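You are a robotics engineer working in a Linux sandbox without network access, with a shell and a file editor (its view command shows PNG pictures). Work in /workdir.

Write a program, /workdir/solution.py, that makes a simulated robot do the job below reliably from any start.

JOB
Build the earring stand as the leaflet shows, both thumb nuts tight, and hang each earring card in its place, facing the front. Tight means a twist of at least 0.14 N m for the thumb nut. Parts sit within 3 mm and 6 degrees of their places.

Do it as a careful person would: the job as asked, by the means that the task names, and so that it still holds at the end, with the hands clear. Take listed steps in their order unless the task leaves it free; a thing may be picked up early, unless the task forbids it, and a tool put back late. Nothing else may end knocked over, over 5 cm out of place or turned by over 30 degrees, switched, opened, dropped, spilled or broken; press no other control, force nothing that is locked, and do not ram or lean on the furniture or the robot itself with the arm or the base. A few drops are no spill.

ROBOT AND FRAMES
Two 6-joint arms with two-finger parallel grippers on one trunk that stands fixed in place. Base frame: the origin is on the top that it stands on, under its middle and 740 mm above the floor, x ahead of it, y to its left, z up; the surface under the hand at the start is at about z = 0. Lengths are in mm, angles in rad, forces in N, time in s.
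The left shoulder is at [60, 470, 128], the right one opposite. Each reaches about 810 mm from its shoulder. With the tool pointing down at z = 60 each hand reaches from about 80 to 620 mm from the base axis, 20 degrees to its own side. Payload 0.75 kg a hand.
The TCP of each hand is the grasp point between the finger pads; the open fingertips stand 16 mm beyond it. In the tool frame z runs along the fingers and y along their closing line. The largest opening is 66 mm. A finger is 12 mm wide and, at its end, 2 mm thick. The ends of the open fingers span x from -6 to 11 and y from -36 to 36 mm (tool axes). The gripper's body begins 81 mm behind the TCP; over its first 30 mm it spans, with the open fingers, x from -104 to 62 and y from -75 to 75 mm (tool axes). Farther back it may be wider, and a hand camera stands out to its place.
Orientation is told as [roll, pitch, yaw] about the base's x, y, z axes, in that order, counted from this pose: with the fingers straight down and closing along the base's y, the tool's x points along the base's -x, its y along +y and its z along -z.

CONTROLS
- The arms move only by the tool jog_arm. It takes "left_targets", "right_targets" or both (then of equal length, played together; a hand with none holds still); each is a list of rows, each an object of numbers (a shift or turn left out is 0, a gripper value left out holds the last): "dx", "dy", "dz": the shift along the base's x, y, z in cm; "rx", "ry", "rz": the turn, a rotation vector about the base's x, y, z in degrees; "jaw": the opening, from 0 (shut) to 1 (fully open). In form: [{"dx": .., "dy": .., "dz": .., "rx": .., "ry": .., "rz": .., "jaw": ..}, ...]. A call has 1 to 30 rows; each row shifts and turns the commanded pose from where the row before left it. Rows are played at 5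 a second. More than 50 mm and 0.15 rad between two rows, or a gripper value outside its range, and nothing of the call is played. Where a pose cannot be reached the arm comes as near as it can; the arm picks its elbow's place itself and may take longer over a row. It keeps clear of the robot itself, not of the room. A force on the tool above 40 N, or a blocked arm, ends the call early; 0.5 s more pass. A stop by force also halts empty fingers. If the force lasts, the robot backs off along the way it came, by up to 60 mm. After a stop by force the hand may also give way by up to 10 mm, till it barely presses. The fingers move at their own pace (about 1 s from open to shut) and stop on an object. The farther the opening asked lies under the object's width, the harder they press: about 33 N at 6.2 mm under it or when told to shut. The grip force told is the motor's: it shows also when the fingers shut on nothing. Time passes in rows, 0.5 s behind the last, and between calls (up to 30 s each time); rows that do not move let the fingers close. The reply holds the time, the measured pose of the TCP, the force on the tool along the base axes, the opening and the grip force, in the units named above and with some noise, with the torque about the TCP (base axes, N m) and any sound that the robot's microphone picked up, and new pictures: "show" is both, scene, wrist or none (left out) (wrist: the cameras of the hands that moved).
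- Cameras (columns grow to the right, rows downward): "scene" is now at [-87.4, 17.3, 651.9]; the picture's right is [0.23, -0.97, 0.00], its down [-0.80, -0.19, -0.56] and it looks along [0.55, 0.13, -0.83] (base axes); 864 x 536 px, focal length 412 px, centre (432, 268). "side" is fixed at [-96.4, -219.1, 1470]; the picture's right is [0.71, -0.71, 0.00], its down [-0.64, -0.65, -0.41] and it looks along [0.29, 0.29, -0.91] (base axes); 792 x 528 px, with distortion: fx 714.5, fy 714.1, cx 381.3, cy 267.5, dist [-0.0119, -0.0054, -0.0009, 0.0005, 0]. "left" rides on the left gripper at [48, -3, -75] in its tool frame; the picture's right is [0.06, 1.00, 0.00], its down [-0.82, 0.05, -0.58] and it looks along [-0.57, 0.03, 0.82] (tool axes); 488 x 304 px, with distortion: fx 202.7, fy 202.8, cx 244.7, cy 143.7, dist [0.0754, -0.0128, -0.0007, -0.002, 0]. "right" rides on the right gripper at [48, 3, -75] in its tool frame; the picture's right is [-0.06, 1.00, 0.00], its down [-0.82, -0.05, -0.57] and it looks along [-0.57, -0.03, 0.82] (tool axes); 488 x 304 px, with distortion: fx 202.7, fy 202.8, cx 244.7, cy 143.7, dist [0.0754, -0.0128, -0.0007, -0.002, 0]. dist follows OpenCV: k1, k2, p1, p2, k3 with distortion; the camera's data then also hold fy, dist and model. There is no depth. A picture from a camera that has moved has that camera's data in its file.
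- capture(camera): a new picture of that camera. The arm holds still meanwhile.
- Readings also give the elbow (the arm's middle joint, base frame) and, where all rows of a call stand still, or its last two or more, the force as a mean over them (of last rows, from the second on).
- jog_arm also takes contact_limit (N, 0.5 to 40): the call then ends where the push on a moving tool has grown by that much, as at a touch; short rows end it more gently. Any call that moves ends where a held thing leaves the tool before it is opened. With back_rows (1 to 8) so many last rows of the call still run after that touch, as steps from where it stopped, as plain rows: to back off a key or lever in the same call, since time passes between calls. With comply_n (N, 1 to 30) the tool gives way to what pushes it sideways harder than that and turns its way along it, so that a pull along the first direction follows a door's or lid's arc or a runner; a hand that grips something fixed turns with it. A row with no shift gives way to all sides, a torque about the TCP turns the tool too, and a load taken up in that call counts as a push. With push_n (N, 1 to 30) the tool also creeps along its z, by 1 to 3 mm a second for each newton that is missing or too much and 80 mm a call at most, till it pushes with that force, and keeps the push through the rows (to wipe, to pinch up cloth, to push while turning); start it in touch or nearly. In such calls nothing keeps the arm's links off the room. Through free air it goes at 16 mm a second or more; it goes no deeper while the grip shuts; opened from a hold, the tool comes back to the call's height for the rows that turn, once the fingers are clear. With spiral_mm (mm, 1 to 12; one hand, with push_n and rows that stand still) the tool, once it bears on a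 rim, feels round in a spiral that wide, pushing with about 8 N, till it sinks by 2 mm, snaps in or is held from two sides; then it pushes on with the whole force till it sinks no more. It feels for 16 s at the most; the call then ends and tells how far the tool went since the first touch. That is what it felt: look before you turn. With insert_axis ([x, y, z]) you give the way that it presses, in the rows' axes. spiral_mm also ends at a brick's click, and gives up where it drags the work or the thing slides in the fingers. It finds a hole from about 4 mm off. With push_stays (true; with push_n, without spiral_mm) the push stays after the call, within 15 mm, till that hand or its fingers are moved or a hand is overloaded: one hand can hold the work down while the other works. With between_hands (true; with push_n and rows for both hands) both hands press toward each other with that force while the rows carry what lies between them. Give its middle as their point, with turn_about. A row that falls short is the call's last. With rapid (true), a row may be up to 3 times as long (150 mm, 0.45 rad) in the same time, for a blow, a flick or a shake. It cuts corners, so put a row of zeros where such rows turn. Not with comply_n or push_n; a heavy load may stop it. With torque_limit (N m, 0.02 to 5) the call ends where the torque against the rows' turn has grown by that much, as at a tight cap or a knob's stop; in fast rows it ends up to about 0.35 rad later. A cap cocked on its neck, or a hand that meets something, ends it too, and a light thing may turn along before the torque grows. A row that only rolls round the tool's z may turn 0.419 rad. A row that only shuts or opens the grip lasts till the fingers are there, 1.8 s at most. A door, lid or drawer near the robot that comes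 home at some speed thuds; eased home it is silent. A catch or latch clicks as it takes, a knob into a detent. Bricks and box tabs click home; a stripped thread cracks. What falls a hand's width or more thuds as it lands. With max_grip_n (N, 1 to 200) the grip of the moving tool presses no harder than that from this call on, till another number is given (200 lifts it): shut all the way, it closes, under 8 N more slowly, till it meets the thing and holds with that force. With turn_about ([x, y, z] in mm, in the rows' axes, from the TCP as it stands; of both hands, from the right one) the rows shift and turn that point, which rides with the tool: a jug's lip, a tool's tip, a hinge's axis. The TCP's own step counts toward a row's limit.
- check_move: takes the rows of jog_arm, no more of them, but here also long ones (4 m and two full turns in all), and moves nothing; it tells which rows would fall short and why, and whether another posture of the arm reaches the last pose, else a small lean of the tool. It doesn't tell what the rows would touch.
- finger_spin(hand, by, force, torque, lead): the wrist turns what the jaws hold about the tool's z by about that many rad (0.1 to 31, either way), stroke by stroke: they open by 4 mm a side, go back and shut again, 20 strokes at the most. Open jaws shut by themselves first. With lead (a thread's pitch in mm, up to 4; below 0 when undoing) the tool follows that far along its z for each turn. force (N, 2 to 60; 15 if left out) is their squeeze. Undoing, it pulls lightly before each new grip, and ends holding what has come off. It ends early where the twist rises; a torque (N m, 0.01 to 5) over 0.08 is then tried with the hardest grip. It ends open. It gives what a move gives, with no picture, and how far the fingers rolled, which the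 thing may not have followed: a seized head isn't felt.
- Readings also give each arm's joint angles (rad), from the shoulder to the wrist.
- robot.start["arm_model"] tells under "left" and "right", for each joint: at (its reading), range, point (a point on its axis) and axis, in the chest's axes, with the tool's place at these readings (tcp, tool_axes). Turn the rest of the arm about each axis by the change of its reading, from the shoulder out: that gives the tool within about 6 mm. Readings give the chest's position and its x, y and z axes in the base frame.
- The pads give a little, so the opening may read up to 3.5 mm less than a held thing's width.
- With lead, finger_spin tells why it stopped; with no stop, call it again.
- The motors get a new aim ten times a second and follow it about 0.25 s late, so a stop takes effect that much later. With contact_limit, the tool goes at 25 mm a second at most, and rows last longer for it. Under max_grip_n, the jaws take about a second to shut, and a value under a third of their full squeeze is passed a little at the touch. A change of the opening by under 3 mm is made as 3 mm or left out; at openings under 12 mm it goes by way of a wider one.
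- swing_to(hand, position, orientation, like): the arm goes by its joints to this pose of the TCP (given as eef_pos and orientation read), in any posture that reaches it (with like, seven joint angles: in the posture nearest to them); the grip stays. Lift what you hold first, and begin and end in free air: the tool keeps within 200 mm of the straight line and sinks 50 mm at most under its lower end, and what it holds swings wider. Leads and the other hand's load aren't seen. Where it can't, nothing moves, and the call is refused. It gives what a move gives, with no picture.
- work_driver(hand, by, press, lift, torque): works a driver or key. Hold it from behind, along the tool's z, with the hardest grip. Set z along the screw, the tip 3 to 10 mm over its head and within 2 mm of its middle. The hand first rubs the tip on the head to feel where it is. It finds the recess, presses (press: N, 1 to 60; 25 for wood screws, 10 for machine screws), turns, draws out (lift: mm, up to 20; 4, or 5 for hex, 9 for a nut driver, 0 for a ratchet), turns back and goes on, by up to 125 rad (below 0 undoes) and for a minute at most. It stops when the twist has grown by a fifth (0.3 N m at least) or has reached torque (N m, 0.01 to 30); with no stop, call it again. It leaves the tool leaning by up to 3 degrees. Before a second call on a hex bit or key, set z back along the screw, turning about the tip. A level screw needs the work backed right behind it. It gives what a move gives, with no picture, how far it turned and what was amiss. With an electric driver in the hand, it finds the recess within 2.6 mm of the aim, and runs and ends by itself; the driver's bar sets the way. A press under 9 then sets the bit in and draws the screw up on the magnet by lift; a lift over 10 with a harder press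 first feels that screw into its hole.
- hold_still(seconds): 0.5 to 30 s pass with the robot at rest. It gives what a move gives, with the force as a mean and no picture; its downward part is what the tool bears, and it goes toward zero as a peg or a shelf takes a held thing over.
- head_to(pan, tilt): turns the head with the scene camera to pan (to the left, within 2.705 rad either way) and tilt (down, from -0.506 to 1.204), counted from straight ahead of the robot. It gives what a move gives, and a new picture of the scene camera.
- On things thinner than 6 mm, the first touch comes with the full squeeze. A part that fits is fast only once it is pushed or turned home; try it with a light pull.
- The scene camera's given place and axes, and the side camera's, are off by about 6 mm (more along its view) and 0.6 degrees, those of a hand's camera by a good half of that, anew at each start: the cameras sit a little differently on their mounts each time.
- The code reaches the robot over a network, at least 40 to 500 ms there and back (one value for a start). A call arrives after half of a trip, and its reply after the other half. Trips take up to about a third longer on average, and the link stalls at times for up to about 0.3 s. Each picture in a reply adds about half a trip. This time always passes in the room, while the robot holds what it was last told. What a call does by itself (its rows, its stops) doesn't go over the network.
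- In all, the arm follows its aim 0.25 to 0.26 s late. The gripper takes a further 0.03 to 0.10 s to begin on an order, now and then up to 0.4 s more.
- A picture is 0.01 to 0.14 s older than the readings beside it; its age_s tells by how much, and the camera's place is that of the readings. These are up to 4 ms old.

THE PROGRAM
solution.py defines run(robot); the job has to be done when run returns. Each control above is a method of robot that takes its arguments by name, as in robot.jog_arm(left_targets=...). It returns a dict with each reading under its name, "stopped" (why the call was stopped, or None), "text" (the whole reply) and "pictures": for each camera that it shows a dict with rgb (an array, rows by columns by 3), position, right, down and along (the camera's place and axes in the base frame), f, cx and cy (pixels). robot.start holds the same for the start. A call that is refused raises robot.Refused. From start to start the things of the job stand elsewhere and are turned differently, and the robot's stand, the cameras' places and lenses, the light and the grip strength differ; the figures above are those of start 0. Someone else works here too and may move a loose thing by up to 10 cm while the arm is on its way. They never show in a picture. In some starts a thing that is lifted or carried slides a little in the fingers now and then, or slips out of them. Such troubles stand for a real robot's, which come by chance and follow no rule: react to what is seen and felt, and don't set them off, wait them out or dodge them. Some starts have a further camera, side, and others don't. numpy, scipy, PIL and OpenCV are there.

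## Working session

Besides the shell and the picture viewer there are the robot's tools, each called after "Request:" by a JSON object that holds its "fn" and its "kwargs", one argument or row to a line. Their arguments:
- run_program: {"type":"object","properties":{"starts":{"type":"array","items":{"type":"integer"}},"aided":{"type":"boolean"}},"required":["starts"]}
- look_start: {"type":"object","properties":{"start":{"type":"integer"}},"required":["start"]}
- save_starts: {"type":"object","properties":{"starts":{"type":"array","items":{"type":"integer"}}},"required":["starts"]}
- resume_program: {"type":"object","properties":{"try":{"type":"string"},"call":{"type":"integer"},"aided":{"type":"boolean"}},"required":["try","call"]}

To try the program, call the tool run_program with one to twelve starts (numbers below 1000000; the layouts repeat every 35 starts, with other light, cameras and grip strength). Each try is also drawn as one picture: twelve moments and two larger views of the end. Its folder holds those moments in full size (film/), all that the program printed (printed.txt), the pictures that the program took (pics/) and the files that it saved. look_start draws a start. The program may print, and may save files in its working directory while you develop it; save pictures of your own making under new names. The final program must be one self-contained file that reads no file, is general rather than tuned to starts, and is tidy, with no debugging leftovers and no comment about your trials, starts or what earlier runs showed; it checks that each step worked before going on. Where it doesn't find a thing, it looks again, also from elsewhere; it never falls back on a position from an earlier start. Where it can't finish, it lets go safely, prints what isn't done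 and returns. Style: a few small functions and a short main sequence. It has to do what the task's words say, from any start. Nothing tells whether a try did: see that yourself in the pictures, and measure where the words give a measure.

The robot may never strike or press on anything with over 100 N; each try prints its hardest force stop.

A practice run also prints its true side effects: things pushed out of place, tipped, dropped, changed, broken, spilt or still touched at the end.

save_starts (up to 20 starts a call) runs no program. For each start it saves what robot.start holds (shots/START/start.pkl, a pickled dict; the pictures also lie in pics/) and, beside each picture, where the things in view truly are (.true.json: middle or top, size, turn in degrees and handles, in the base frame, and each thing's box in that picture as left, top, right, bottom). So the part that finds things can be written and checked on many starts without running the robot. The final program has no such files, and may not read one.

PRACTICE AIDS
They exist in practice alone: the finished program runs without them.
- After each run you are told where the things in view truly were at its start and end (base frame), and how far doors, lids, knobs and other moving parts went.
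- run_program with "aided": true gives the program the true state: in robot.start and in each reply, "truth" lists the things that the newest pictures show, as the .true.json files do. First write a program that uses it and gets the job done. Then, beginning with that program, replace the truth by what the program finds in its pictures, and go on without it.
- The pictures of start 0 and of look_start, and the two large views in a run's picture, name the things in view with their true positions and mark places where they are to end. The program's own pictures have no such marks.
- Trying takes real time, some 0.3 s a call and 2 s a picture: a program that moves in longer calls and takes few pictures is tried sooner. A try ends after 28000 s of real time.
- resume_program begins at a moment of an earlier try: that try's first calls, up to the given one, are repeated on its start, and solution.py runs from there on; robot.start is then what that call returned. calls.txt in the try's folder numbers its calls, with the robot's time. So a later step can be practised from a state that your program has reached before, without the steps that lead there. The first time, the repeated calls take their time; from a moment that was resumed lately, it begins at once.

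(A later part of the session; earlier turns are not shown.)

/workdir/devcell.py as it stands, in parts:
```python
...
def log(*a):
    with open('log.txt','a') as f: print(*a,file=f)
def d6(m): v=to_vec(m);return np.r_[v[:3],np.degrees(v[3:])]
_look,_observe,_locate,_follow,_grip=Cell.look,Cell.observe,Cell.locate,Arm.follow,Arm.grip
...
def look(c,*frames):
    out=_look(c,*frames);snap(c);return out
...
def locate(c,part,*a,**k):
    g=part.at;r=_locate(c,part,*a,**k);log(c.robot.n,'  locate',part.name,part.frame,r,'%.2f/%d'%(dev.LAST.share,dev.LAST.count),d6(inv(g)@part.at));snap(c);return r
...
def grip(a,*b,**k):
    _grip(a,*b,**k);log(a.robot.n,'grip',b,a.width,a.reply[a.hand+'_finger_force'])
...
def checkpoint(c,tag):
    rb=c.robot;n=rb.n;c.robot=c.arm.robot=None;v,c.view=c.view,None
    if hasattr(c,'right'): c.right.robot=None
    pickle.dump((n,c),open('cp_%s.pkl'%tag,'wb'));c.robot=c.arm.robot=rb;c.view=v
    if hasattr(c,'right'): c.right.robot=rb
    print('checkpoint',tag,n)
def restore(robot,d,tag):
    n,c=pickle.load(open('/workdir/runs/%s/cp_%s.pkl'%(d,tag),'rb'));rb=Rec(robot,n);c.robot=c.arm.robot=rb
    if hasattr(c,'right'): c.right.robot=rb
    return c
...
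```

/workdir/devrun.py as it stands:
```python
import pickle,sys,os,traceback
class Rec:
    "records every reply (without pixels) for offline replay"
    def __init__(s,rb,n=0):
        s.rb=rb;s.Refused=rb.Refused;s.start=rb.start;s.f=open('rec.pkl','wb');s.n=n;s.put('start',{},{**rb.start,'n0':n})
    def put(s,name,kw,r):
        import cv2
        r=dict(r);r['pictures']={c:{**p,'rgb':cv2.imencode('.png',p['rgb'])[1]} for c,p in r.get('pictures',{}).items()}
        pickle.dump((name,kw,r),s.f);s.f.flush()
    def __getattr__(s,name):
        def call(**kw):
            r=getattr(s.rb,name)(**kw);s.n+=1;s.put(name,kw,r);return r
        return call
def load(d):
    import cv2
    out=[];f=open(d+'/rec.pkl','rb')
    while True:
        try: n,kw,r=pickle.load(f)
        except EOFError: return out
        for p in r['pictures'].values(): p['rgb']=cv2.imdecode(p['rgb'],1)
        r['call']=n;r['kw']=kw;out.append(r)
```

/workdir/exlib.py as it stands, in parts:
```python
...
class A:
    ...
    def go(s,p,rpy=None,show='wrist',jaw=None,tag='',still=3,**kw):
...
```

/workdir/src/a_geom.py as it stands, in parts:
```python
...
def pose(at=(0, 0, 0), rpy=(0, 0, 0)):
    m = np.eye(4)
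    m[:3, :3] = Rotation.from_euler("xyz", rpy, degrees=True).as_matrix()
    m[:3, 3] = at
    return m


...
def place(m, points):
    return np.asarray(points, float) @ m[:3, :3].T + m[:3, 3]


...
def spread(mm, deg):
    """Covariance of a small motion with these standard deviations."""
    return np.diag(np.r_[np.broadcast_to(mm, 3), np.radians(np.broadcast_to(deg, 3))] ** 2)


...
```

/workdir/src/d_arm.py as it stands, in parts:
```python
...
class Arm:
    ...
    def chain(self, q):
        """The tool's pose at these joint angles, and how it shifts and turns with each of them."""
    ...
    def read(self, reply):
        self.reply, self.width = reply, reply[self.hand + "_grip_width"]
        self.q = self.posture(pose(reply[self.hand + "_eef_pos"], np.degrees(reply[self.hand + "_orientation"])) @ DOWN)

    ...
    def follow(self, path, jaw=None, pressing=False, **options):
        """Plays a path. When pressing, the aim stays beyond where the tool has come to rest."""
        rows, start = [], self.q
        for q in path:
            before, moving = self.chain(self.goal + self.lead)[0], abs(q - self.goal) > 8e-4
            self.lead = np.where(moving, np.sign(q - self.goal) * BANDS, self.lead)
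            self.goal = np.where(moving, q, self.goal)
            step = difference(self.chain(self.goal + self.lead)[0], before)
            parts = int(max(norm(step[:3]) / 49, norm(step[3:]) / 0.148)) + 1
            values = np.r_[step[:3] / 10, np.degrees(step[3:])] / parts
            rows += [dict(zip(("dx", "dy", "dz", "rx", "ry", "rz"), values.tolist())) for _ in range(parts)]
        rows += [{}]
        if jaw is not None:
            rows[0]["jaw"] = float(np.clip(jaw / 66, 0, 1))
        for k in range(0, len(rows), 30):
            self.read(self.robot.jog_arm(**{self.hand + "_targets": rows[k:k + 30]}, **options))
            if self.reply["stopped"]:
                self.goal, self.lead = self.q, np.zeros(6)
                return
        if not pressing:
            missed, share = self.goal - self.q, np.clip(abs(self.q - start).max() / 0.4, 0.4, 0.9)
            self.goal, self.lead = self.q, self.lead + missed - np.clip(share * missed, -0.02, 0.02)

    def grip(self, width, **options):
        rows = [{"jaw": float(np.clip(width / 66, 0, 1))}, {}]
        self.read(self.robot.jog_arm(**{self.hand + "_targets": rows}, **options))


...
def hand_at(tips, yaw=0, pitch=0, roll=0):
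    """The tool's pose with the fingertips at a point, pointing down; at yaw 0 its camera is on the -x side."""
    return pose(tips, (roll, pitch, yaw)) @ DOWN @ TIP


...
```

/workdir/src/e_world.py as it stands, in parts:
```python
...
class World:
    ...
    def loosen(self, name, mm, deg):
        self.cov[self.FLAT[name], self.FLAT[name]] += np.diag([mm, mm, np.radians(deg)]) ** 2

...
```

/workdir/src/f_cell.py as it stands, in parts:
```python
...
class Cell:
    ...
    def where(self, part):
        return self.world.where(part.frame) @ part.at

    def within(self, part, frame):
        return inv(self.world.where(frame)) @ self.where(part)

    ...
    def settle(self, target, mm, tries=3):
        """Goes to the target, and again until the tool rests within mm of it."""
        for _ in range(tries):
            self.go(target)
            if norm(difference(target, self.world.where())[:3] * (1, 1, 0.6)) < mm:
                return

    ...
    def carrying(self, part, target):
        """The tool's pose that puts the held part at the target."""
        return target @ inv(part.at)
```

```bash
cd /workdir && cat runs/017*/log.txt
```

```text
40 l t86 rows 14 [267. -33.  54.] err [ 1.93  0.91 -8.02] [0.22 0.86 0.44] F [-2.1, 3.5, -0.9] w 44.1 
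41   observe tool 0.96 [ 0. -0. -0.] [0. 0. 0.]
41   observe stand 0.00 [-0. -0.  0.] [-0. -0. -0.]
41   observe tray 0.97 [ 0.27 -0.35 -0.26] [ 0.04  0.02 -0.13]
41   locate nut table True 0.72/26 [-1.42  3.47  0.06 -0.   -0.   -0.  ]
42 l t87 rows 3 [268. -30.  37.] err [ 0.07  0.78 -1.51] [ 0.22  0.2  -0.3 ] F [1.6, -4.3, -0.7] w 44.1 
43   observe tool 0.96 [ 0. -0.  0.] [ 0.  0. -0.]
43   locate nut table True 0.83/29 [-0.08 -0.09  0.1  -0.   -0.    0.  ]
44 l t89 rows 2 [268. -30.  25.] err [0.21 0.76 1.51] [-0.02  0.02 -0.29] F [-0.4, -0.3, 0.2] w 44.1 
45 l t90 rows 1 [269. -32.  24.] err [ 0.51 -0.64  0.81] [-0.08  0.   -0.  ] F [-1.0, 3.8, 0.0] w 44.1 
46   locate nut table True 0.73/32 [ 0.14  0.04  0.21 -0.   -0.   -0.  ]
47 grip (0,) 20.7 33.3
[  1.27  -0.77  21.19   0.01 179.96   0.32]
48 l t93 rows 4 [269. -32.  43.] err [ 0.1  -0.1  -6.27] [0.6  0.37 0.01] F [-0.6, 0.0, -2.6] w 20.7 
49   observe tool 0.92 [-0.  0. -0.] [ 0. -0.  0.]
49   locate nut tool True 0.74/22 [-0.08  0.7   0.2  -0.08 -0.23 -0.  ]
[  1.35  -0.07  21.     0.01 179.73   0.44]
50 l t99 rows 22 [259. 307.  82.] err [-0.84 -1.26 11.41] [ 0.32  2.46 -0.15] F [0.9, -1.4, 0.0] w 20.7 
51   observe stand 0.74 [-0.42 -1.06  0.16] [-0.12  0.01  0.02]
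51   locate nut tool True 0.74/23 [-0.14  0.05  0.08 -0.03 -0.21 -0.01]
[  1.49  -0.02  20.92  -0.01 179.52   0.49]
52 l t101 rows 4 [272. 310.  67.] err [-3.63  2.3   5.17] [1.28 2.24 0.05] F [-0.5, 0.3, 0.4] w 20.7 
53 l t102 rows 2 [273. 309.  67.] err [-2.03  1.3   5.17] [0.82 1.29 0.02] F [2.1, -1.3, -0.9] w 20.7 
54 l t103 rows 1 [273. 309.  64.] err [-2.33  1.4   1.67] [0.69 0.9  0.03] F [0.1, 0.5, 0.7] w 20.7 
55   observe stand 0.78 [-0.38 -0.79 -0.56] [ 0.22 -0.05  0.01]
in stand [-86.92 -75.22  40.84  -1.01  -0.03 -89.97]
56 l t104 rows 1 [275. 309.  60.] err [-1.15  1.57  0.24] [0.54 0.88 0.09] F [-0.1, -0.8, 0.7] w 20.7 
57 l t105 rows 1 [276. 308.  61.] err [0.15 0.77 1.54] [0.1  0.16 0.05] F [2.3, -0.6, -0.2] w 20.7 
58 l t106 rows 1 [275. 307.  59.] err [-1.15  0.37 -1.06] [0.34 0.38 0.15] F [0.1, -0.5, 0.2] w 20.7 
59 l t107 rows 2 [275. 308.  55.] err [-0.88  0.69 -0.37] [0.33 0.15 0.04] F [0.9, -0.8, -0.8] w 20.7 
in stand 33 [-85.76 -72.98  32.56  -0.37   0.12 -89.96]
60 l t109 rows 2 [275. 307.  53.] err [-0.6   0.4   0.22] [ 0.21 -0.02  0.05] F [0.6, 0.0, 1.4] w 20.7 
in stand 30 [-85.42 -72.63  30.2   -0.15   0.15 -89.95]
61 l t110 rows 2 [275. 308.  51.] err [-0.81  0.62  1.51] [0.22 0.21 0.05] F [-1.8, 1.8, 10.8] w 20.7 
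in stand 27 [-85.67 -72.9   28.45  -0.34  -0.   -89.95]
62 l t111 rows 2 [275. 308.  51.] err [-0.73  0.63  4.41] [0.21 0.1  0.1 ] F [-5.8, 4.5, 18.2] w 20.7 
in stand 24 [-85.66 -72.77  28.37  -0.24   0.07 -89.9 ]
63   observe stand 0.73 [ 0.17 -0.35  0.46] [ 0.12 -0.11  0.06]
in stand [-85.39 -72.92  28.91  -0.05   0.08 -89.84]
64 l t112 rows 2 [276. 307.  52.] err [-0.2  0.2  2.1] [0.11 0.03 0.22] F [-2.1, 1.3, -1.3] w 20.7 
6.76340913772583 ['time: 125.4', 'left_eef_pos: [275.2, 307.9, 51.7]', 'left_orientation: [-0.03, -0.014, -2.828]', 'left_force: [2.1, -0.7, -0.8]', 'left_mean force: [1.52, -1.03, -0.26]', 'left_torque: [0.01, 0.03, 0.02]', 'left_grip_width: 33.1', 'left_finger_force: 0.1', 'left_joint angles: [0.649, -0.077, 0.0, 2.293, -0.007, 0.958, -2.175]', 'left_elbow: [89.0, 448.1, 432.0]', 'head pan, tilt: [0.351, 0.979]', 'fingers rolled: 0.698', 'strokes: 1']
in stand [-86.04 -72.85  29.85   1.37  -0.02 -68.78]
```

```bash
cd /workdir && python ov.py 017 51 55 63 66 s=4 c=2 crop=130,120,350,260 g=1.2
```

```text
(no output)
```

View /workdir/v/a.png

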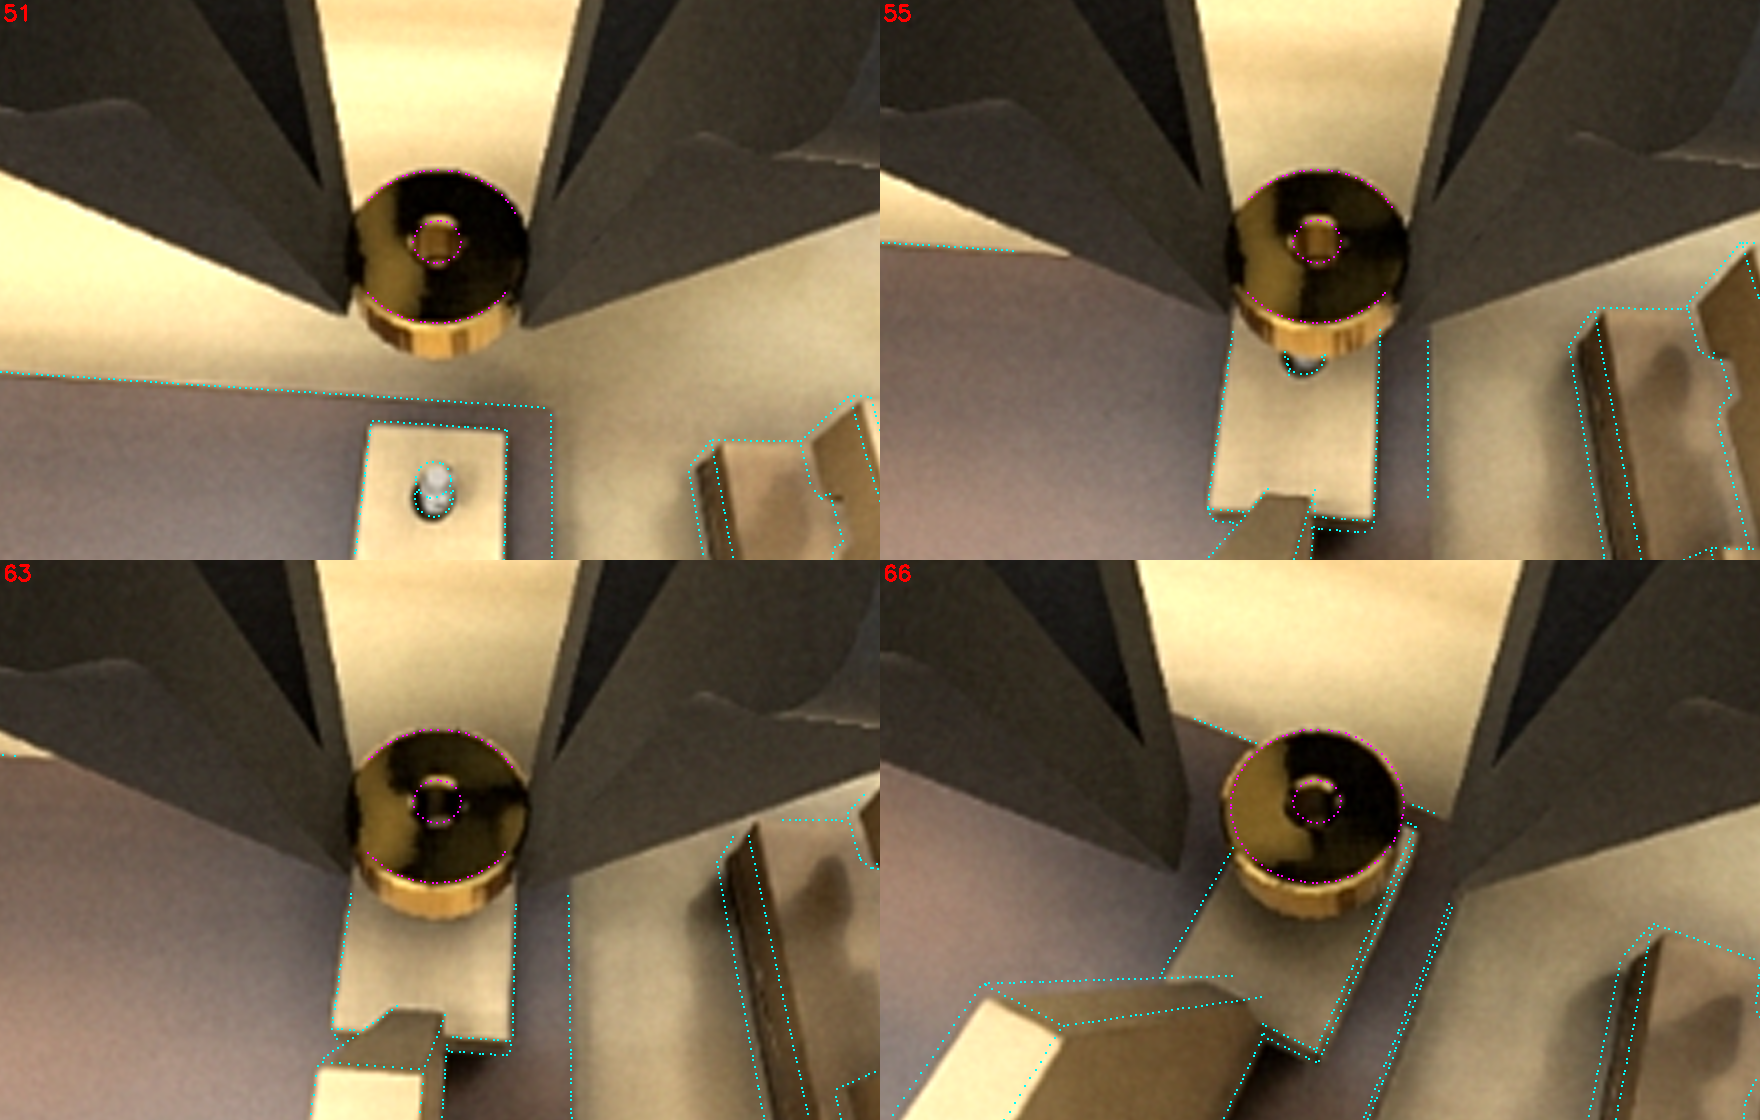

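```bash
cd /workdir
cat > solution.py <<'E'
import sys; sys.path.insert(0,'/workdir')
from devcell import *
def roll(arm,angle,rate,before=(),after=(),**opt):
    z=arm.chain(arm.goal+arm.lead)[0][:3,2];n=int(np.ceil(abs(angle)/rate))
    rows=list(before)+[dict(zip(('rx','ry','rz'),(z*angle/n).tolist()))]*n+list(after)
    q0=arm.q;arm.read(arm.robot.jog_arm(left_targets=rows,**opt));r=arm.reply
    arm.goal=arm.goal+np.r_[0,0,0,0,0,np.radians(-angle)*SG]
    log(arm.robot.n,'roll t%.1f'%r['time'],angle,'j6 %.1f lag %.2f'%(np.degrees(arm.q[5]),np.degrees(arm.q-arm.goal-arm.lead)[5]),'T',r['left_torque'],'F',r['left_force'],r['left_grip_width'],r['stopped'] or '',[l for l in r['text'].split('\n') if 'sound' in l or 'hear' in l])
    if r['stopped']: arm.goal,arm.lead=arm.q,np.zeros(6)
SG=1
def run(robot):
    global SG
    c=restore(robot,'017_start0','nutabove');W=c.world;arm=c.arm
    nut=[p for p in c.parts if p.frame=='tool'][0]
    J=arm.chain(arm.q);SG=-np.sign(J[1][3:,5]@J[0][:3,2]);log('SG',SG,J[1][:,5],J[0][:3,2])
    X=-85
    def at(dx,dy,h,yaw=-90): return c.carrying(nut,W.where('stand')@pose((X+dx,STUD_Y+dy,h),(0,0,yaw)))
    c.go(at(0,0,27.5),speed=4,pressing=True);log('in stand',d6(c.within(nut,'stand')))
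    roll(arm,25,12,after=[{}])
    arm.grip(34);held=nut.at.copy();nut.frame,nut.at='stand',pose((X,STUD_Y,28.5))
    def measure():
        W.loosen('stand',.5,.3);c.look('stand');c.locate(nut,spread((.3,.3,2),.1),.3);log('   nut',nut.at[:3,3],'stand',d6(W.where('stand')),'tips',place(inv(W.where('stand'))@W.where()@inv(TIP),(0,0,0)))
    measure()
    c.go(W.where('stand')@pose((X,STUD_Y,25),(0,0,-115))@hand_at((-4,0,5)))
    for k in range(40):
        roll(arm,-70,23.5,before=[{'jaw':.5}],after=[{},{'jaw':0}])
        roll(arm,70,12,after=[{}],torque_limit=.12)
        if arm.reply['stopped']: break
        if k%5==4: arm.grip(34);measure()
    checkpoint(c,'nutstop')
    c.look()
    for k in range(5): roll(arm,1,1,after=[{},{}])
    arm.grip(34);measure()
E
```

```text
(no output)
```

Request:
{"fn": "resume_program", "kwargs": {
  "try": "017_start0",
  "call": 58,
  "aided": true
}}

```text
start 0: the program ran to its end; ended at 280 s after 89 calls; force stops 0; side effects: none; picture: runs/018_start0/film.png
truly, at the start (base frame, mm): earring stand base middle [346.0, 212.0, 18.0], turned -90.0 degrees; stepped side middle [361.0, 518.0, 84.0], turned -87.0 degrees; stepped side middle [363.0, 478.0, 84.0], turned -87.0 degrees; card rail middle [360.0, 364.0, 32.0], turned 3.0 degrees; card rail middle [359.0, 390.0, 32.0], turned 3.0 degrees; card rail middle [358.0, 416.0, 32.0], turned 3.0 degrees; stall sign middle [357.0, 441.0, 45.0], turned 3.0 degrees; earring card middle [436.0, 3.0, 31.0], turned -93.0 degrees; earring card middle [383.0, 62.0, 31.0], turned -93.0 degrees; earring card middle [489.0, -56.0, 31.0], turned -93.0 degrees; earring card middle [378.0, -50.0, 31.0], turned -93.0 degrees; earring card middle [439.0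, 59.0, 31.0], turned -93.0 degrees; earring card middle [492.0, 0.0, 31.0], turned -93.0 degrees; earring card middle [433.0, -53.0, 31.0], turned -93.0 degrees; earring card middle [380.0, 6.0, 31.0], turned -93.0 degrees; earring card middle [495.0, 56.0, 31.0], turned -93.0 degrees
truly, at the end (base frame, mm): earring stand base middle [345.0, 209.0, 18.0], turned -90.0 degrees; stepped side middle [346.0, 294.0, 84.0], turned -90.0 degrees; stepped side middle [346.0, 124.0, 84.0], turned -90.0 degrees; card rail middle [360.0, 364.0, 32.0], turned 3.0 degrees; card rail middle [359.0, 390.0, 32.0], turned 3.0 degrees; card rail middle [358.0, 416.0, 32.0], turned 3.0 degrees; stall sign middle [357.0, 441.0, 45.0], turned 3.0 degrees; earring card middle [436.0, 3.0, 31.0], turned -93.0 degrees; earring card middle [383.0, 62.0, 31.0], turned -93.0 degrees; earring card middle [489.0, -56.0, 31.0], turned -93.0 degrees; earring card middle [378.0, -50.0, 31.0], turned -93.0 degrees; earring card middle [439.0, 59.0, 31.0], turned -93.0 degrees; earring card middle [492.0, 0.0, 31.0], turned -93.0 degrees; earring card middle [433.0, -53.0, 31.0], turned -93.0 degrees; earring card middle [380.0, 6.0, 31.0], turned -93.0 degrees; earring card middle [495.0, 56.0, 31.0], turned -93.0 degrees
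checkpoint nutstop 139
```

```bash
cd /workdir && cat runs/018*/log.txt | grep -v observe
```

```text
SG 1.0 [-0.05 -0.06  0.    0.05 -0.04  1.  ] [-0.05  0.04 -1.  ]
59 l t108 rows 5 [275. 307.  51.] err [-1.11  0.51  1.12] [ 0.22  0.15 -0.36] F [-3.0, 1.1, 7.2] w 20.7 
in stand [-85.54 -73.19  28.56  -0.29   0.06 -90.36]
60 roll t109.4 25 j6 -171.5 lag -0.18 T [0.1, -0.07, 0.07] F [-1.3, 1.3, 7.1] 20.7  []
61 grip (34,) 33.9 0.0
62   locate nut stand True 0.61/32 [-0.   -0.02  0.81 -0.    0.    0.  ]
   nut [-85.   -72.02  29.31] stand [356.98 210.53   0.    -0.    -0.   -90.76] tips [-84.55 -70.96  33.26]
63 l t112 rows 1 [277. 306.  48.] err [-0.09 -0.37  1.21] [-0.24  0.19 -0.06] F [-1.3, 1.2, -0.1] w 33.9 
64 roll t114.3 -70 j6 -100.9 lag 0.68 T [0.02, -0.06, -0.04] F [-1.9, 3.0, 0.4] 20.3  []
65 roll t116.3 70 j6 -171.4 lag 0.21 T [0.21, -0.06, 0.04] F [-1.7, 2.0, 0.0] 20.3  []
66 roll t119.1 -70 j6 -100.3 lag 1.27 T [0.01, -0.01, 0.0] F [-2.4, 2.8, -0.1] 20.3  []
67 roll t121.1 70 j6 -171.7 lag -0.06 T [0.23, 0.04, 0.01] F [-1.1, 0.8, 1.1] 20.3  []
68 roll t123.7 -70 j6 -100.4 lag 1.25 T [0.01, -0.01, 0.01] F [0.2, 1.1, 0.1] 20.7  []
69 roll t126.1 70 j6 -171.5 lag 0.10 T [0.21, -0.08, 0.04] F [-0.2, -1.1, -0.1] 20.7  []
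70 roll t128.7 -70 j6 -100.0 lag 1.57 T [-0.16, -0.12, 0.06] F [-1.2, 2.4, -0.2] 20.3  []
71 roll t130.8 70 j6 -171.4 lag 0.24 T [0.14, 0.02, 0.02] F [-1.4, -0.1, 3.1] 20.3  []
72 roll t133.4 -70 j6 -100.2 lag 1.39 T [0.02, 0.08, -0.04] F [-1.9, 2.2, 2.7] 20.3  []
73 roll t135.9 70 j6 -171.1 lag 0.49 T [0.2, -0.08, 0.0] F [0.7, -2.3, -0.2] 20.3  []
74 grip (34,) 34.3 0.1
75   locate nut stand True 0.66/32 [-0.34  0.06 -0.19  0.   -0.01  0.  ]
   nut [-85.34 -71.96  29.11] stand [357.57 208.97   0.    -0.    -0.   -90.39] tips [-83.48 -66.84  30.68]
76 roll t139.8 -70 j6 -100.1 lag 1.49 T [-0.03, -0.04, 0.02] F [-0.1, 1.6, 1.0] 20.3  []
77 roll t141.8 70 j6 -171.5 lag 0.13 T [0.16, -0.02, 0.06] F [0.5, -1.7, -0.6] 20.3  []
78 roll t144.6 -70 j6 -100.1 lag 1.50 T [-0.05, -0.08, -0.02] F [-1.1, 1.7, 0.0] 20.3  []
79 roll t146.6 70 j6 -171.8 lag -0.16 T [0.08, -0.18, -0.01] F [0.9, -2.9, 0.5] 20.3  []
80 roll t149.4 -70 j6 -99.8 lag 1.81 T [-0.05, -0.01, 0.0] F [-1.0, 1.8, 0.9] 20.3  []
81 roll t151.4 70 j6 -171.2 lag 0.41 T [0.22, -0.05, 0.02] F [0.4, -2.0, -0.2] 20.3  []
82 roll t154.2 -70 j6 -100.2 lag 1.38 T [-0.03, -0.04, -0.06] F [0.3, 1.0, -0.8] 20.3  []
83 roll t156.2 70 j6 -171.1 lag 0.48 T [0.09, -0.03, 0.05] F [2.2, -2.9, 0.1] 20.3  []
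84 roll t159.0 -70 j6 -99.7 lag 1.88 T [-0.02, -0.05, -0.06] F [-2.0, 2.2, -0.6] 20.3  []
85 roll t161.1 70 j6 -171.7 lag -0.10 T [0.25, -0.16, 0.01] F [0.7, -2.6, -0.5] 20.3  []
86 grip (34,) 34.3 0.0
87   locate nut stand True 0.66/32 [ 0.09 -0.03 -0.62  0.    0.   -0.  ]
   nut [-85.26 -71.99  28.5 ] stand [357.11 208.89   0.    -0.    -0.   -90.29] tips [-83.97 -64.71  31.05]
88 roll t165.0 -70 j6 -99.9 lag 1.74 T [0.01, 0.0, -0.04] F [-0.3, 0.9, 0.1] 20.3  []
89 roll t167.0 70 j6 -171.5 lag 0.11 T [0.2, -0.11, 0.03] F [-0.2, -2.0, 0.1] 20.3  []
90 roll t169.6 -70 j6 -99.8 lag 1.79 T [-0.05, -0.04, -0.03] F [-3.9, 2.6, 0.8] 20.3  []
91 roll t171.6 70 j6 -171.8 lag -0.20 T [0.15, -0.01, 0.08] F [-0.2, -1.6, 0.8] 20.3  []
92 roll t174.2 -70 j6 -99.7 lag 1.91 T [-0.02, -0.03, -0.03] F [-1.0, 1.1, -0.3] 19.9  []
93 roll t176.6 70 j6 -171.7 lag -0.10 T [0.08, -0.13, 0.03] F [1.2, -1.8, -0.1] 19.9  []
94 roll t179.2 -70 j6 -99.7 lag 1.87 T [-0.03, 0.0, 0.0] F [-1.1, 1.2, 0.3] 20.3  []
95 roll t181.2 70 j6 -171.2 lag 0.37 T [0.25, -0.09, 0.03] F [1.7, -2.6, -0.5] 20.3  []
96 roll t184.1 -70 j6 -99.3 lag 2.29 T [0.03, 0.01, 0.0] F [-0.9, 1.1, 0.3] 19.9  []
97 roll t186.1 70 j6 -171.6 lag 0.03 T [0.17, -0.13, 0.01] F [1.1, -1.7, -0.3] 19.9  []
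98 grip (34,) 33.9 0.1
99   locate nut stand True 0.59/32 [ 0.34  0.05 -1.03 -0.01  0.01 -0.  ]
   nut [-84.92 -71.94  27.47] stand [357.01 210.11   0.    -0.    -0.   -90.65] tips [-81.93 -65.02  30.59]
100 roll t190.2 -70 j6 -99.5 lag 2.11 T [0.0, -0.03, -0.05] F [-0.6, 1.0, -0.7] 20.3  []
101 roll t192.3 70 j6 -171.0 lag 0.65 T [0.1, -0.12, 0.06] F [1.0, -3.3, -0.4] 19.9  []
102 roll t195.1 -70 j6 -99.7 lag 1.97 T [0.01, 0.02, -0.02] F [-0.8, 1.7, -0.4] 20.3  []
103 roll t197.5 70 j6 -171.5 lag 0.10 T [0.28, -0.07, 0.05] F [2.0, -2.6, 0.8] 20.3  []
104 roll t200.3 -70 j6 -99.4 lag 2.26 T [-0.07, -0.14, 0.01] F [-2.1, 0.9, 0.0] 19.9  []
105 roll t202.3 70 j6 -171.3 lag 0.35 T [0.21, -0.08, 0.03] F [0.4, -3.3, 0.0] 19.9  []
106 roll t205.1 -70 j6 -99.7 lag 1.97 T [-0.13, -0.07, -0.04] F [-2.5, 2.5, 1.4] 19.5  []
107 roll t207.1 70 j6 -171.6 lag 0.05 T [0.15, -0.13, 0.09] F [3.0, -3.3, -0.2] 19.1  []
108 roll t209.9 -70 j6 -99.3 lag 2.37 T [0.1, 0.06, -0.03] F [-1.5, 1.0, 0.1] 19.9  []
109 roll t212.3 70 j6 -171.2 lag 0.43 T [0.11, -0.04, 0.06] F [1.6, -1.5, -0.5] 19.1  []
110 grip (34,) 33.9 0.1
111   locate nut stand True 0.60/31 [-0.03  0.15 -0.15 -0.01 -0.    0.  ]
   nut [-84.95 -71.78  27.32] stand [356.23 210.16   0.    -0.    -0.   -90.64] tips [-80.87 -64.13  30.98]
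112 roll t216.3 -70 j6 -99.4 lag 2.22 T [0.12, 0.07, -0.02] F [-2.8, 1.7, 0.7] 20.3  []
113 roll t218.3 70 j6 -171.7 lag -0.06 T [0.17, -0.05, 0.04] F [0.6, -2.1, 0.1] 20.3  []
114 roll t221.1 -70 j6 -99.0 lag 2.60 T [-0.12, -0.1, -0.03] F [-1.2, 0.8, 0.4] 20.3  []
115 roll t223.1 70 j6 -171.4 lag 0.25 T [0.26, -0.06, 0.03] F [-0.3, -2.5, 0.0] 20.3  []
116 roll t225.9 -70 j6 -99.2 lag 2.44 T [-0.14, -0.1, -0.03] F [-0.8, 2.4, -0.3] 20.3  []
117 roll t227.9 70 j6 -171.2 lag 0.41 T [0.18, -0.08, 0.05] F [0.4, -1.9, -0.1] 19.9  []
118 roll t230.6 -70 j6 -98.9 lag 2.72 T [0.06, 0.05, -0.03] F [-2.1, 3.0, 1.2] 19.9  []
119 roll t232.6 70 j6 -171.5 lag 0.17 T [0.12, -0.09, 0.03] F [1.2, -3.3, -0.7] 19.1  []
120 roll t235.2 -70 j6 -98.7 lag 2.91 T [-0.07, -0.07, -0.02] F [-1.9, 2.2, 0.6] 20.3  []
121 roll t237.2 70 j6 -171.5 lag 0.14 T [0.14, -0.03, 0.06] F [0.5, -2.4, -0.9] 20.3  []
122 grip (34,) 34.3 0.1
123   locate nut stand True 0.66/31 [-0.05  0.13 -0.98 -0.   -0.   -0.  ]
   nut [-85.   -71.66  26.34] stand [356.74 209.74   0.    -0.    -0.   -90.56] tips [-82.72 -64.91  31.  ]
124 roll t241.4 -70 j6 -98.8 lag 2.79 T [0.03, 0.01, 0.0] F [-1.8, 1.1, -0.5] 20.3  []
125 roll t243.5 70 j6 -171.3 lag 0.30 T [0.16, 0.02, 0.07] F [-0.7, -2.2, 1.2] 20.3  []
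126 roll t246.1 -70 j6 -98.3 lag 3.29 T [0.1, 0.01, 0.0] F [-0.9, 1.9, 0.5] 20.3  []
127 roll t248.1 70 j6 -171.5 lag 0.11 T [0.21, -0.07, 0.03] F [1.5, -1.7, 0.3] 19.9  []
128 roll t250.7 -70 j6 -98.5 lag 3.13 T [0.06, 0.06, 0.02] F [-1.2, 1.6, -0.3] 20.3  []
129 roll t252.7 70 j6 -171.6 lag 0.05 T [0.15, -0.07, 0.08] F [0.1, -2.1, -0.2] 20.3  []
130 roll t255.5 -70 j6 -98.6 lag 3.01 T [-0.16, -0.2, -0.03] F [-1.6, 1.6, 0.8] 20.3  []
131 roll t257.6 70 j6 -171.5 lag 0.14 T [0.16, 0.04, 0.1] F [0.0, -1.6, 1.2] 20.3  []
132 roll t260.2 -70 j6 -98.5 lag 3.17 T [-0.05, -0.09, 0.02] F [-0.8, 2.2, 0.1] 19.9  []
133 roll t262.2 70 j6 -171.5 lag 0.07 T [0.15, -0.02, 0.03] F [1.0, -2.2, 0.6] 19.5  []
134 grip (34,) 34.3 0.1
135   locate nut stand True 0.67/30 [ 0.25 -0.05 -0.71  0.    0.01 -0.  ]
   nut [-84.75 -71.71  25.62] stand [356.73 209.26   0.    -0.    -0.   -90.49] tips [-81.97 -63.99  31.35]
136 roll t266.2 -70 j6 -98.2 lag 3.39 T [-0.13, -0.22, 0.0] F [-2.6, 2.3, 0.4] 20.3  []
137 roll t268.2 70 j6 -171.3 lag 0.28 T [0.14, 0.0, 0.11] F [-0.6, -1.4, 1.1] 20.3  []
138 roll t270.9 -70 j6 -98.1 lag 3.51 T [0.04, 0.06, 0.01] F [-1.7, 2.1, 0.7] 20.3  []
139 roll t272.1 70 j6 -118.6 lag 53.00 T [-0.14, -0.04, -0.18] F [-0.4, 1.7, 1.1] 19.9 stopped in row 3 (left hand): the torque grew by the amount asked; the commanded pose is now the measured one []
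141 roll t273.5 1 j6 -118.2 lag 1.37 T [-0.17, -0.08, 0.02] F [-1.0, -0.2, 0.3] 19.9  []
142 roll t274.7 1 j6 -119.1 lag 1.57 T [0.1, 0.08, 0.13] F [0.4, -1.1, -0.2] 19.9  []
143 roll t276.1 1 j6 -120.8 lag 0.83 T [0.0, -0.08, -0.09] F [0.4, -0.6, 0.4] 19.9  []
144 roll t277.3 1 j6 -121.4 lag 1.25 T [0.04, 0.02, -0.05] F [-0.1, -0.6, -0.7] 19.5  []
145 roll t278.6 1 j6 -123.1 lag 0.50 T [0.03, 0.01, -0.05] F [1.1, 0.0, -0.3] 19.1  []
146 grip (34,) 34.3 0.0
147   locate nut stand True 0.73/31 [ 0.05 -0.09 -0.04  0.    0.    0.  ]
   nut [-84.7  -71.8   25.58] stand [356.26 209.11   0.    -0.    -0.   -90.42] tips [-87.97 -63.77  31.67]
```

```bash
cd /workdir && python ov.py 018 62 75 111 135 140 147 s=4 c=3 crop=160,130,320,260 g=1.2; python -c "
import pickle,numpy as np;s=pickle.load(open('shots/0/start.pkl','rb'));print(np.degrees(s['arm_model']['left']['range']).round(1))"; python - <<'E'
import sys;sys.path.insert(0,'/workdir')
from devrun import load
L=load('/workdir/runs/018_start0')
print(L[139-58]['text'][:900])
for n in (64,65,66,67,100,101,136,137,138): r=L[n-58];print(n,r['left_eef_pos'],r['left_joint angles'])
E
```

```text
[[-175.  175.]
 [-104.   70.]
 [   0.    0.]
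 [   2.  178.]
 [-175.  175.]
 [-105.  126.]
 [-175.  175.]]
time: 272.1
left_eef_pos: [279.7, 306.0, 47.9]
left_orientation: [-0.064, -0.005, -2.751]
left_force: [-0.4, 1.7, 1.1]
left_torque: [-0.14, -0.04, -0.18]
left_grip_width: 19.9
left_finger_force: 33.3
left_joint angles: [0.661, -0.038, 0.0, 2.265, -0.033, 0.974, -2.07]
left_elbow: [98.1, 441.0, 430.2]
right_eef_pos: [327.1, -450.1, 243.0]
right_orientation: [-0.005, -0.005, 0.0]
right_force: [-0.4, 0.3, -0.7]
right_torque: [-0.01, 0.02, 0.0]
right_grip_width: 65.9
right_finger_force: 0.0
right_joint angles: [0.077, -0.304, 0.0, 1.838, -0.005, 1.602, 0.077]
right_elbow: [27.0, -472.9, 432.0]
left joints allow a turn about the tool's z of: [0.873, -5.061]
chest position: [-0.1, 0.1, 128.0]
chest axes: [[1.0, 0.0, 0.0], [0.0, 1.0, 0.0], [0.0, 0.0, 1.0]]
head pan, tilt: [0.351, 0.979]
stopped in row 3 (left hand): the torque grew by the amount asked; the commanded pose is now the measured one
64 [278.0, 306.9, 47.7] [0.648, -0.03, 0.0, 2.255, -0.01, 0.997, -1.761]
65 [278.6, 305.4, 47.6] [0.639, -0.03, 0.0, 2.255, 0.009, 0.991, -2.993]
66 [278.8, 307.0, 47.8] [0.649, -0.03, 0.0, 2.255, -0.014, 0.995, -1.752]
67 [279.0, 304.8, 47.3] [0.642, -0.03, 0.0, 2.255, 0.009, 0.986, -2.995]
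100 [279.1, 307.0, 47.2] [0.656, -0.033, 0.0, 2.262, -0.028, 0.983, -1.738]
101 [280.0, 302.1, 46.9] [0.646, -0.033, 0.0, 2.262, 0.009, 0.963, -2.988]
136 [278.0, 306.2, 47.8] [0.67, -0.037, 0.0, 2.264, -0.045, 0.983, -1.716]
137 [278.4, 302.4, 46.7] [0.646, -0.042, 0.0, 2.272, 0.014, 0.953, -2.991]
138 [278.2, 306.7, 48.2] [0.67, -0.038, 0.0, 2.265, -0.045, 0.983, -1.712]
```

View /workdir/v/a.png

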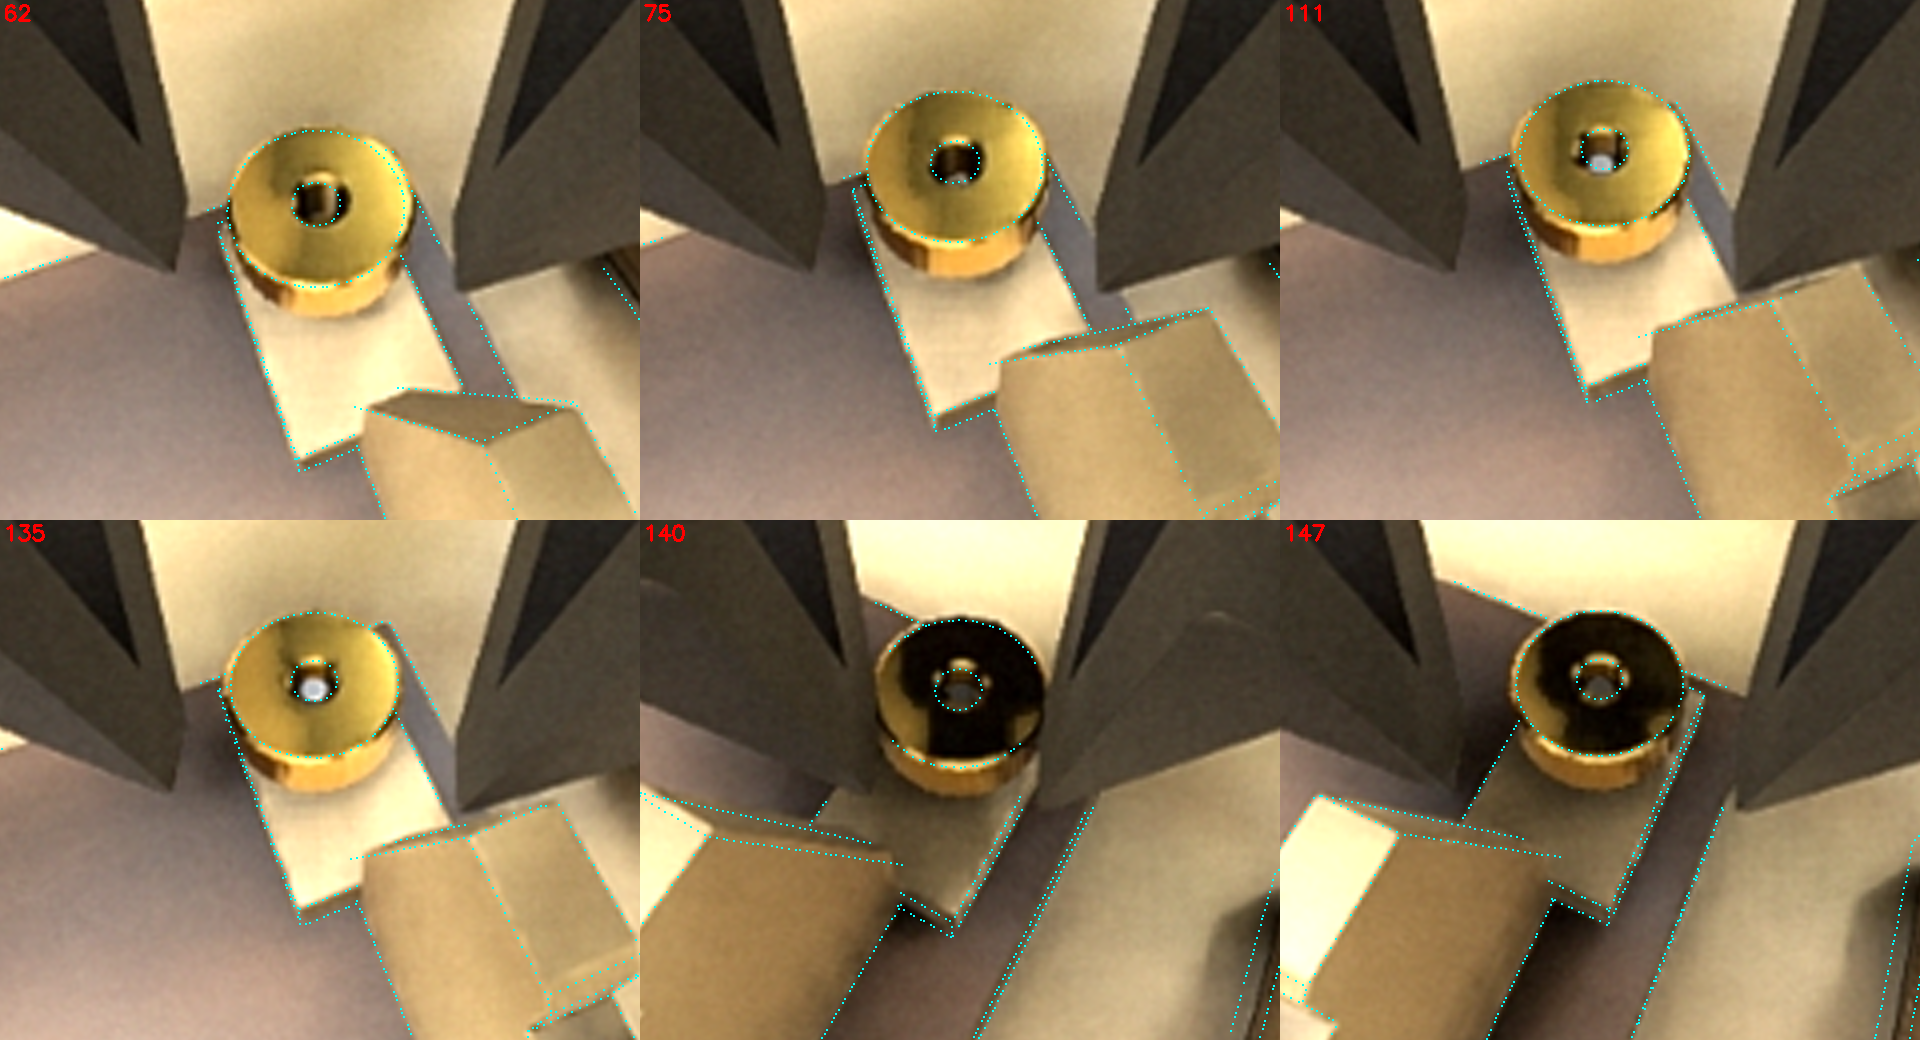

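```bash
cd /workdir && python - <<'E'
s=open('src/d_arm.py').read()
s=s.replace('''            parts = int(max(norm(step[:3]) / 49, norm(step[3:]) / 0.148)) + 1
''','''            parts = int(max(norm(step[:3]) / 49, norm(step[3:]) / (0.148 if moving[:5].any() else 0.41))) + 1
''')
s=s.replace('''    def grip(self, width''','''    def roll(self, angle, rate, **options):
        """Turns the last joint alone to this angle, by rate degrees a row."""
        count = int(abs(angle - self.goal[5]) / np.radians(rate)) + 1
        self.follow(np.linspace(self.goal, np.r_[self.goal[:5], angle], count + 1)[1:], pressing=True, **options)

    def grip(self, width''')
open('src/d_arm.py','w').write(s)
E
cat > solution.py <<'E'
import sys; sys.path.insert(0,'/workdir')
from devcell import *
import devcell
def roll(arm,angle,rate,**opt):
    n=int(abs(angle)/rate)+1;devcell._follow(arm,np.linspace(arm.goal,arm.goal+np.r_[0,0,0,0,0,np.radians(angle)],n+1)[1:],pressing=True,**opt);r=arm.reply
    log(arm.robot.n,'roll t%.1f'%r['time'],angle,'j6 %.1f lag %.2f'%(np.degrees(arm.q[5]),np.degrees(arm.q-arm.goal-arm.lead)[5]),'Tz',r['left_torque'][2],'F',r['left_force'],r['left_eef_pos'],r['left_grip_width'],r['stopped'] or '',[l for l in r['text'].split('\n') if 'sound' in l or 'hear' in l])
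def run(robot):
    c=restore(robot,'018_start0','nutstop');W=c.world;arm=c.arm
    nut=[p for p in c.parts if p.name=='nut' and p.frame=='stand'][0];X=-85
    def measure():
        W.loosen('stand',2,1);c.look('stand');c.locate(nut,spread((.3,.3,2),.1),.3);log('   nut',nut.at[:3,3],'stand',d6(W.where('stand')),'stud in tool',place(inv(W.where())@W.where('stand'),(X,STUD_Y,30)))
    arm.grip(34);measure()
    for k in range(3):
        c.settle(W.where('stand')@pose((X,STUD_Y,25),(0,0,-48))@hand_at((-3.5,0,5)),1);measure()
        arm.grip(0)
        for j in range(16):
            roll(arm,-4,2.1)
        arm.grip(34);measure()
E
```

```text
(no output)
```

Request:
{"fn": "resume_program", "kwargs": {
  "try": "018_start0",
  "call": 139,
  "aided": true
}}

```text
start 0: the program ran to its end; ended at 353 s after 68 calls; force stops 0; side effects: es side0 is still touched; es nut1 is still touched; picture: runs/019_start0/film.png
truly, at the start (base frame, mm): earring stand base middle [346.0, 212.0, 18.0], turned -90.0 degrees; stepped side middle [361.0, 518.0, 84.0], turned -87.0 degrees; stepped side middle [363.0, 478.0, 84.0], turned -87.0 degrees; card rail middle [360.0, 364.0, 32.0], turned 3.0 degrees; card rail middle [359.0, 390.0, 32.0], turned 3.0 degrees; card rail middle [358.0, 416.0, 32.0], turned 3.0 degrees; stall sign middle [357.0, 441.0, 45.0], turned 3.0 degrees; earring card middle [436.0, 3.0, 31.0], turned -93.0 degrees; earring card middle [383.0, 62.0, 31.0], turned -93.0 degrees; earring card middle [489.0, -56.0, 31.0], turned -93.0 degrees; earring card middle [378.0, -50.0, 31.0], turned -93.0 degrees; earring card middle [439.0, 59.0, 31.0], turned -93.0 degrees; earring card middle [492.0, 0.0, 31.0], turned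 -93.0 degrees; earring card middle [433.0, -53.0, 31.0], turned -93.0 degrees; earring card middle [380.0, 6.0, 31.0], turned -93.0 degrees; earring card middle [495.0, 56.0, 31.0], turned -93.0 degrees
truly, at the end (base frame, mm): earring stand base middle [312.0, 222.0, 18.0], turned -100.0 degrees; stepped side middle [329.0, 305.0, 84.0], turned -100.0 degrees; stepped side middle [299.0, 138.0, 84.0], turned -100.0 degrees; card rail middle [360.0, 364.0, 32.0], turned 3.0 degrees; card rail middle [359.0, 390.0, 32.0], turned 3.0 degrees; card rail middle [358.0, 416.0, 32.0], turned 3.0 degrees; stall sign middle [357.0, 441.0, 45.0], turned 3.0 degrees; earring card middle [436.0, 3.0, 31.0], turned -93.0 degrees; earring card middle [383.0, 62.0, 31.0], turned -93.0 degrees; earring card middle [489.0, -56.0, 31.0], turned -93.0 degrees; earring card middle [378.0, -50.0, 31.0], turned -93.0 degrees; earring card middle [439.0, 59.0, 31.0], turned -93.0 degrees; earring card middle [492.0, 0.0, 31.0], turned -93.0 degrees; earring card middle [433.0, -53.0, 31.0], turned -93.0 degrees; earring card middle [380.0, 6.0, 31.0], turned -93.0 degrees; earring card middle [495.0, 56.0, 31.0], turned -93.0 degrees
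```

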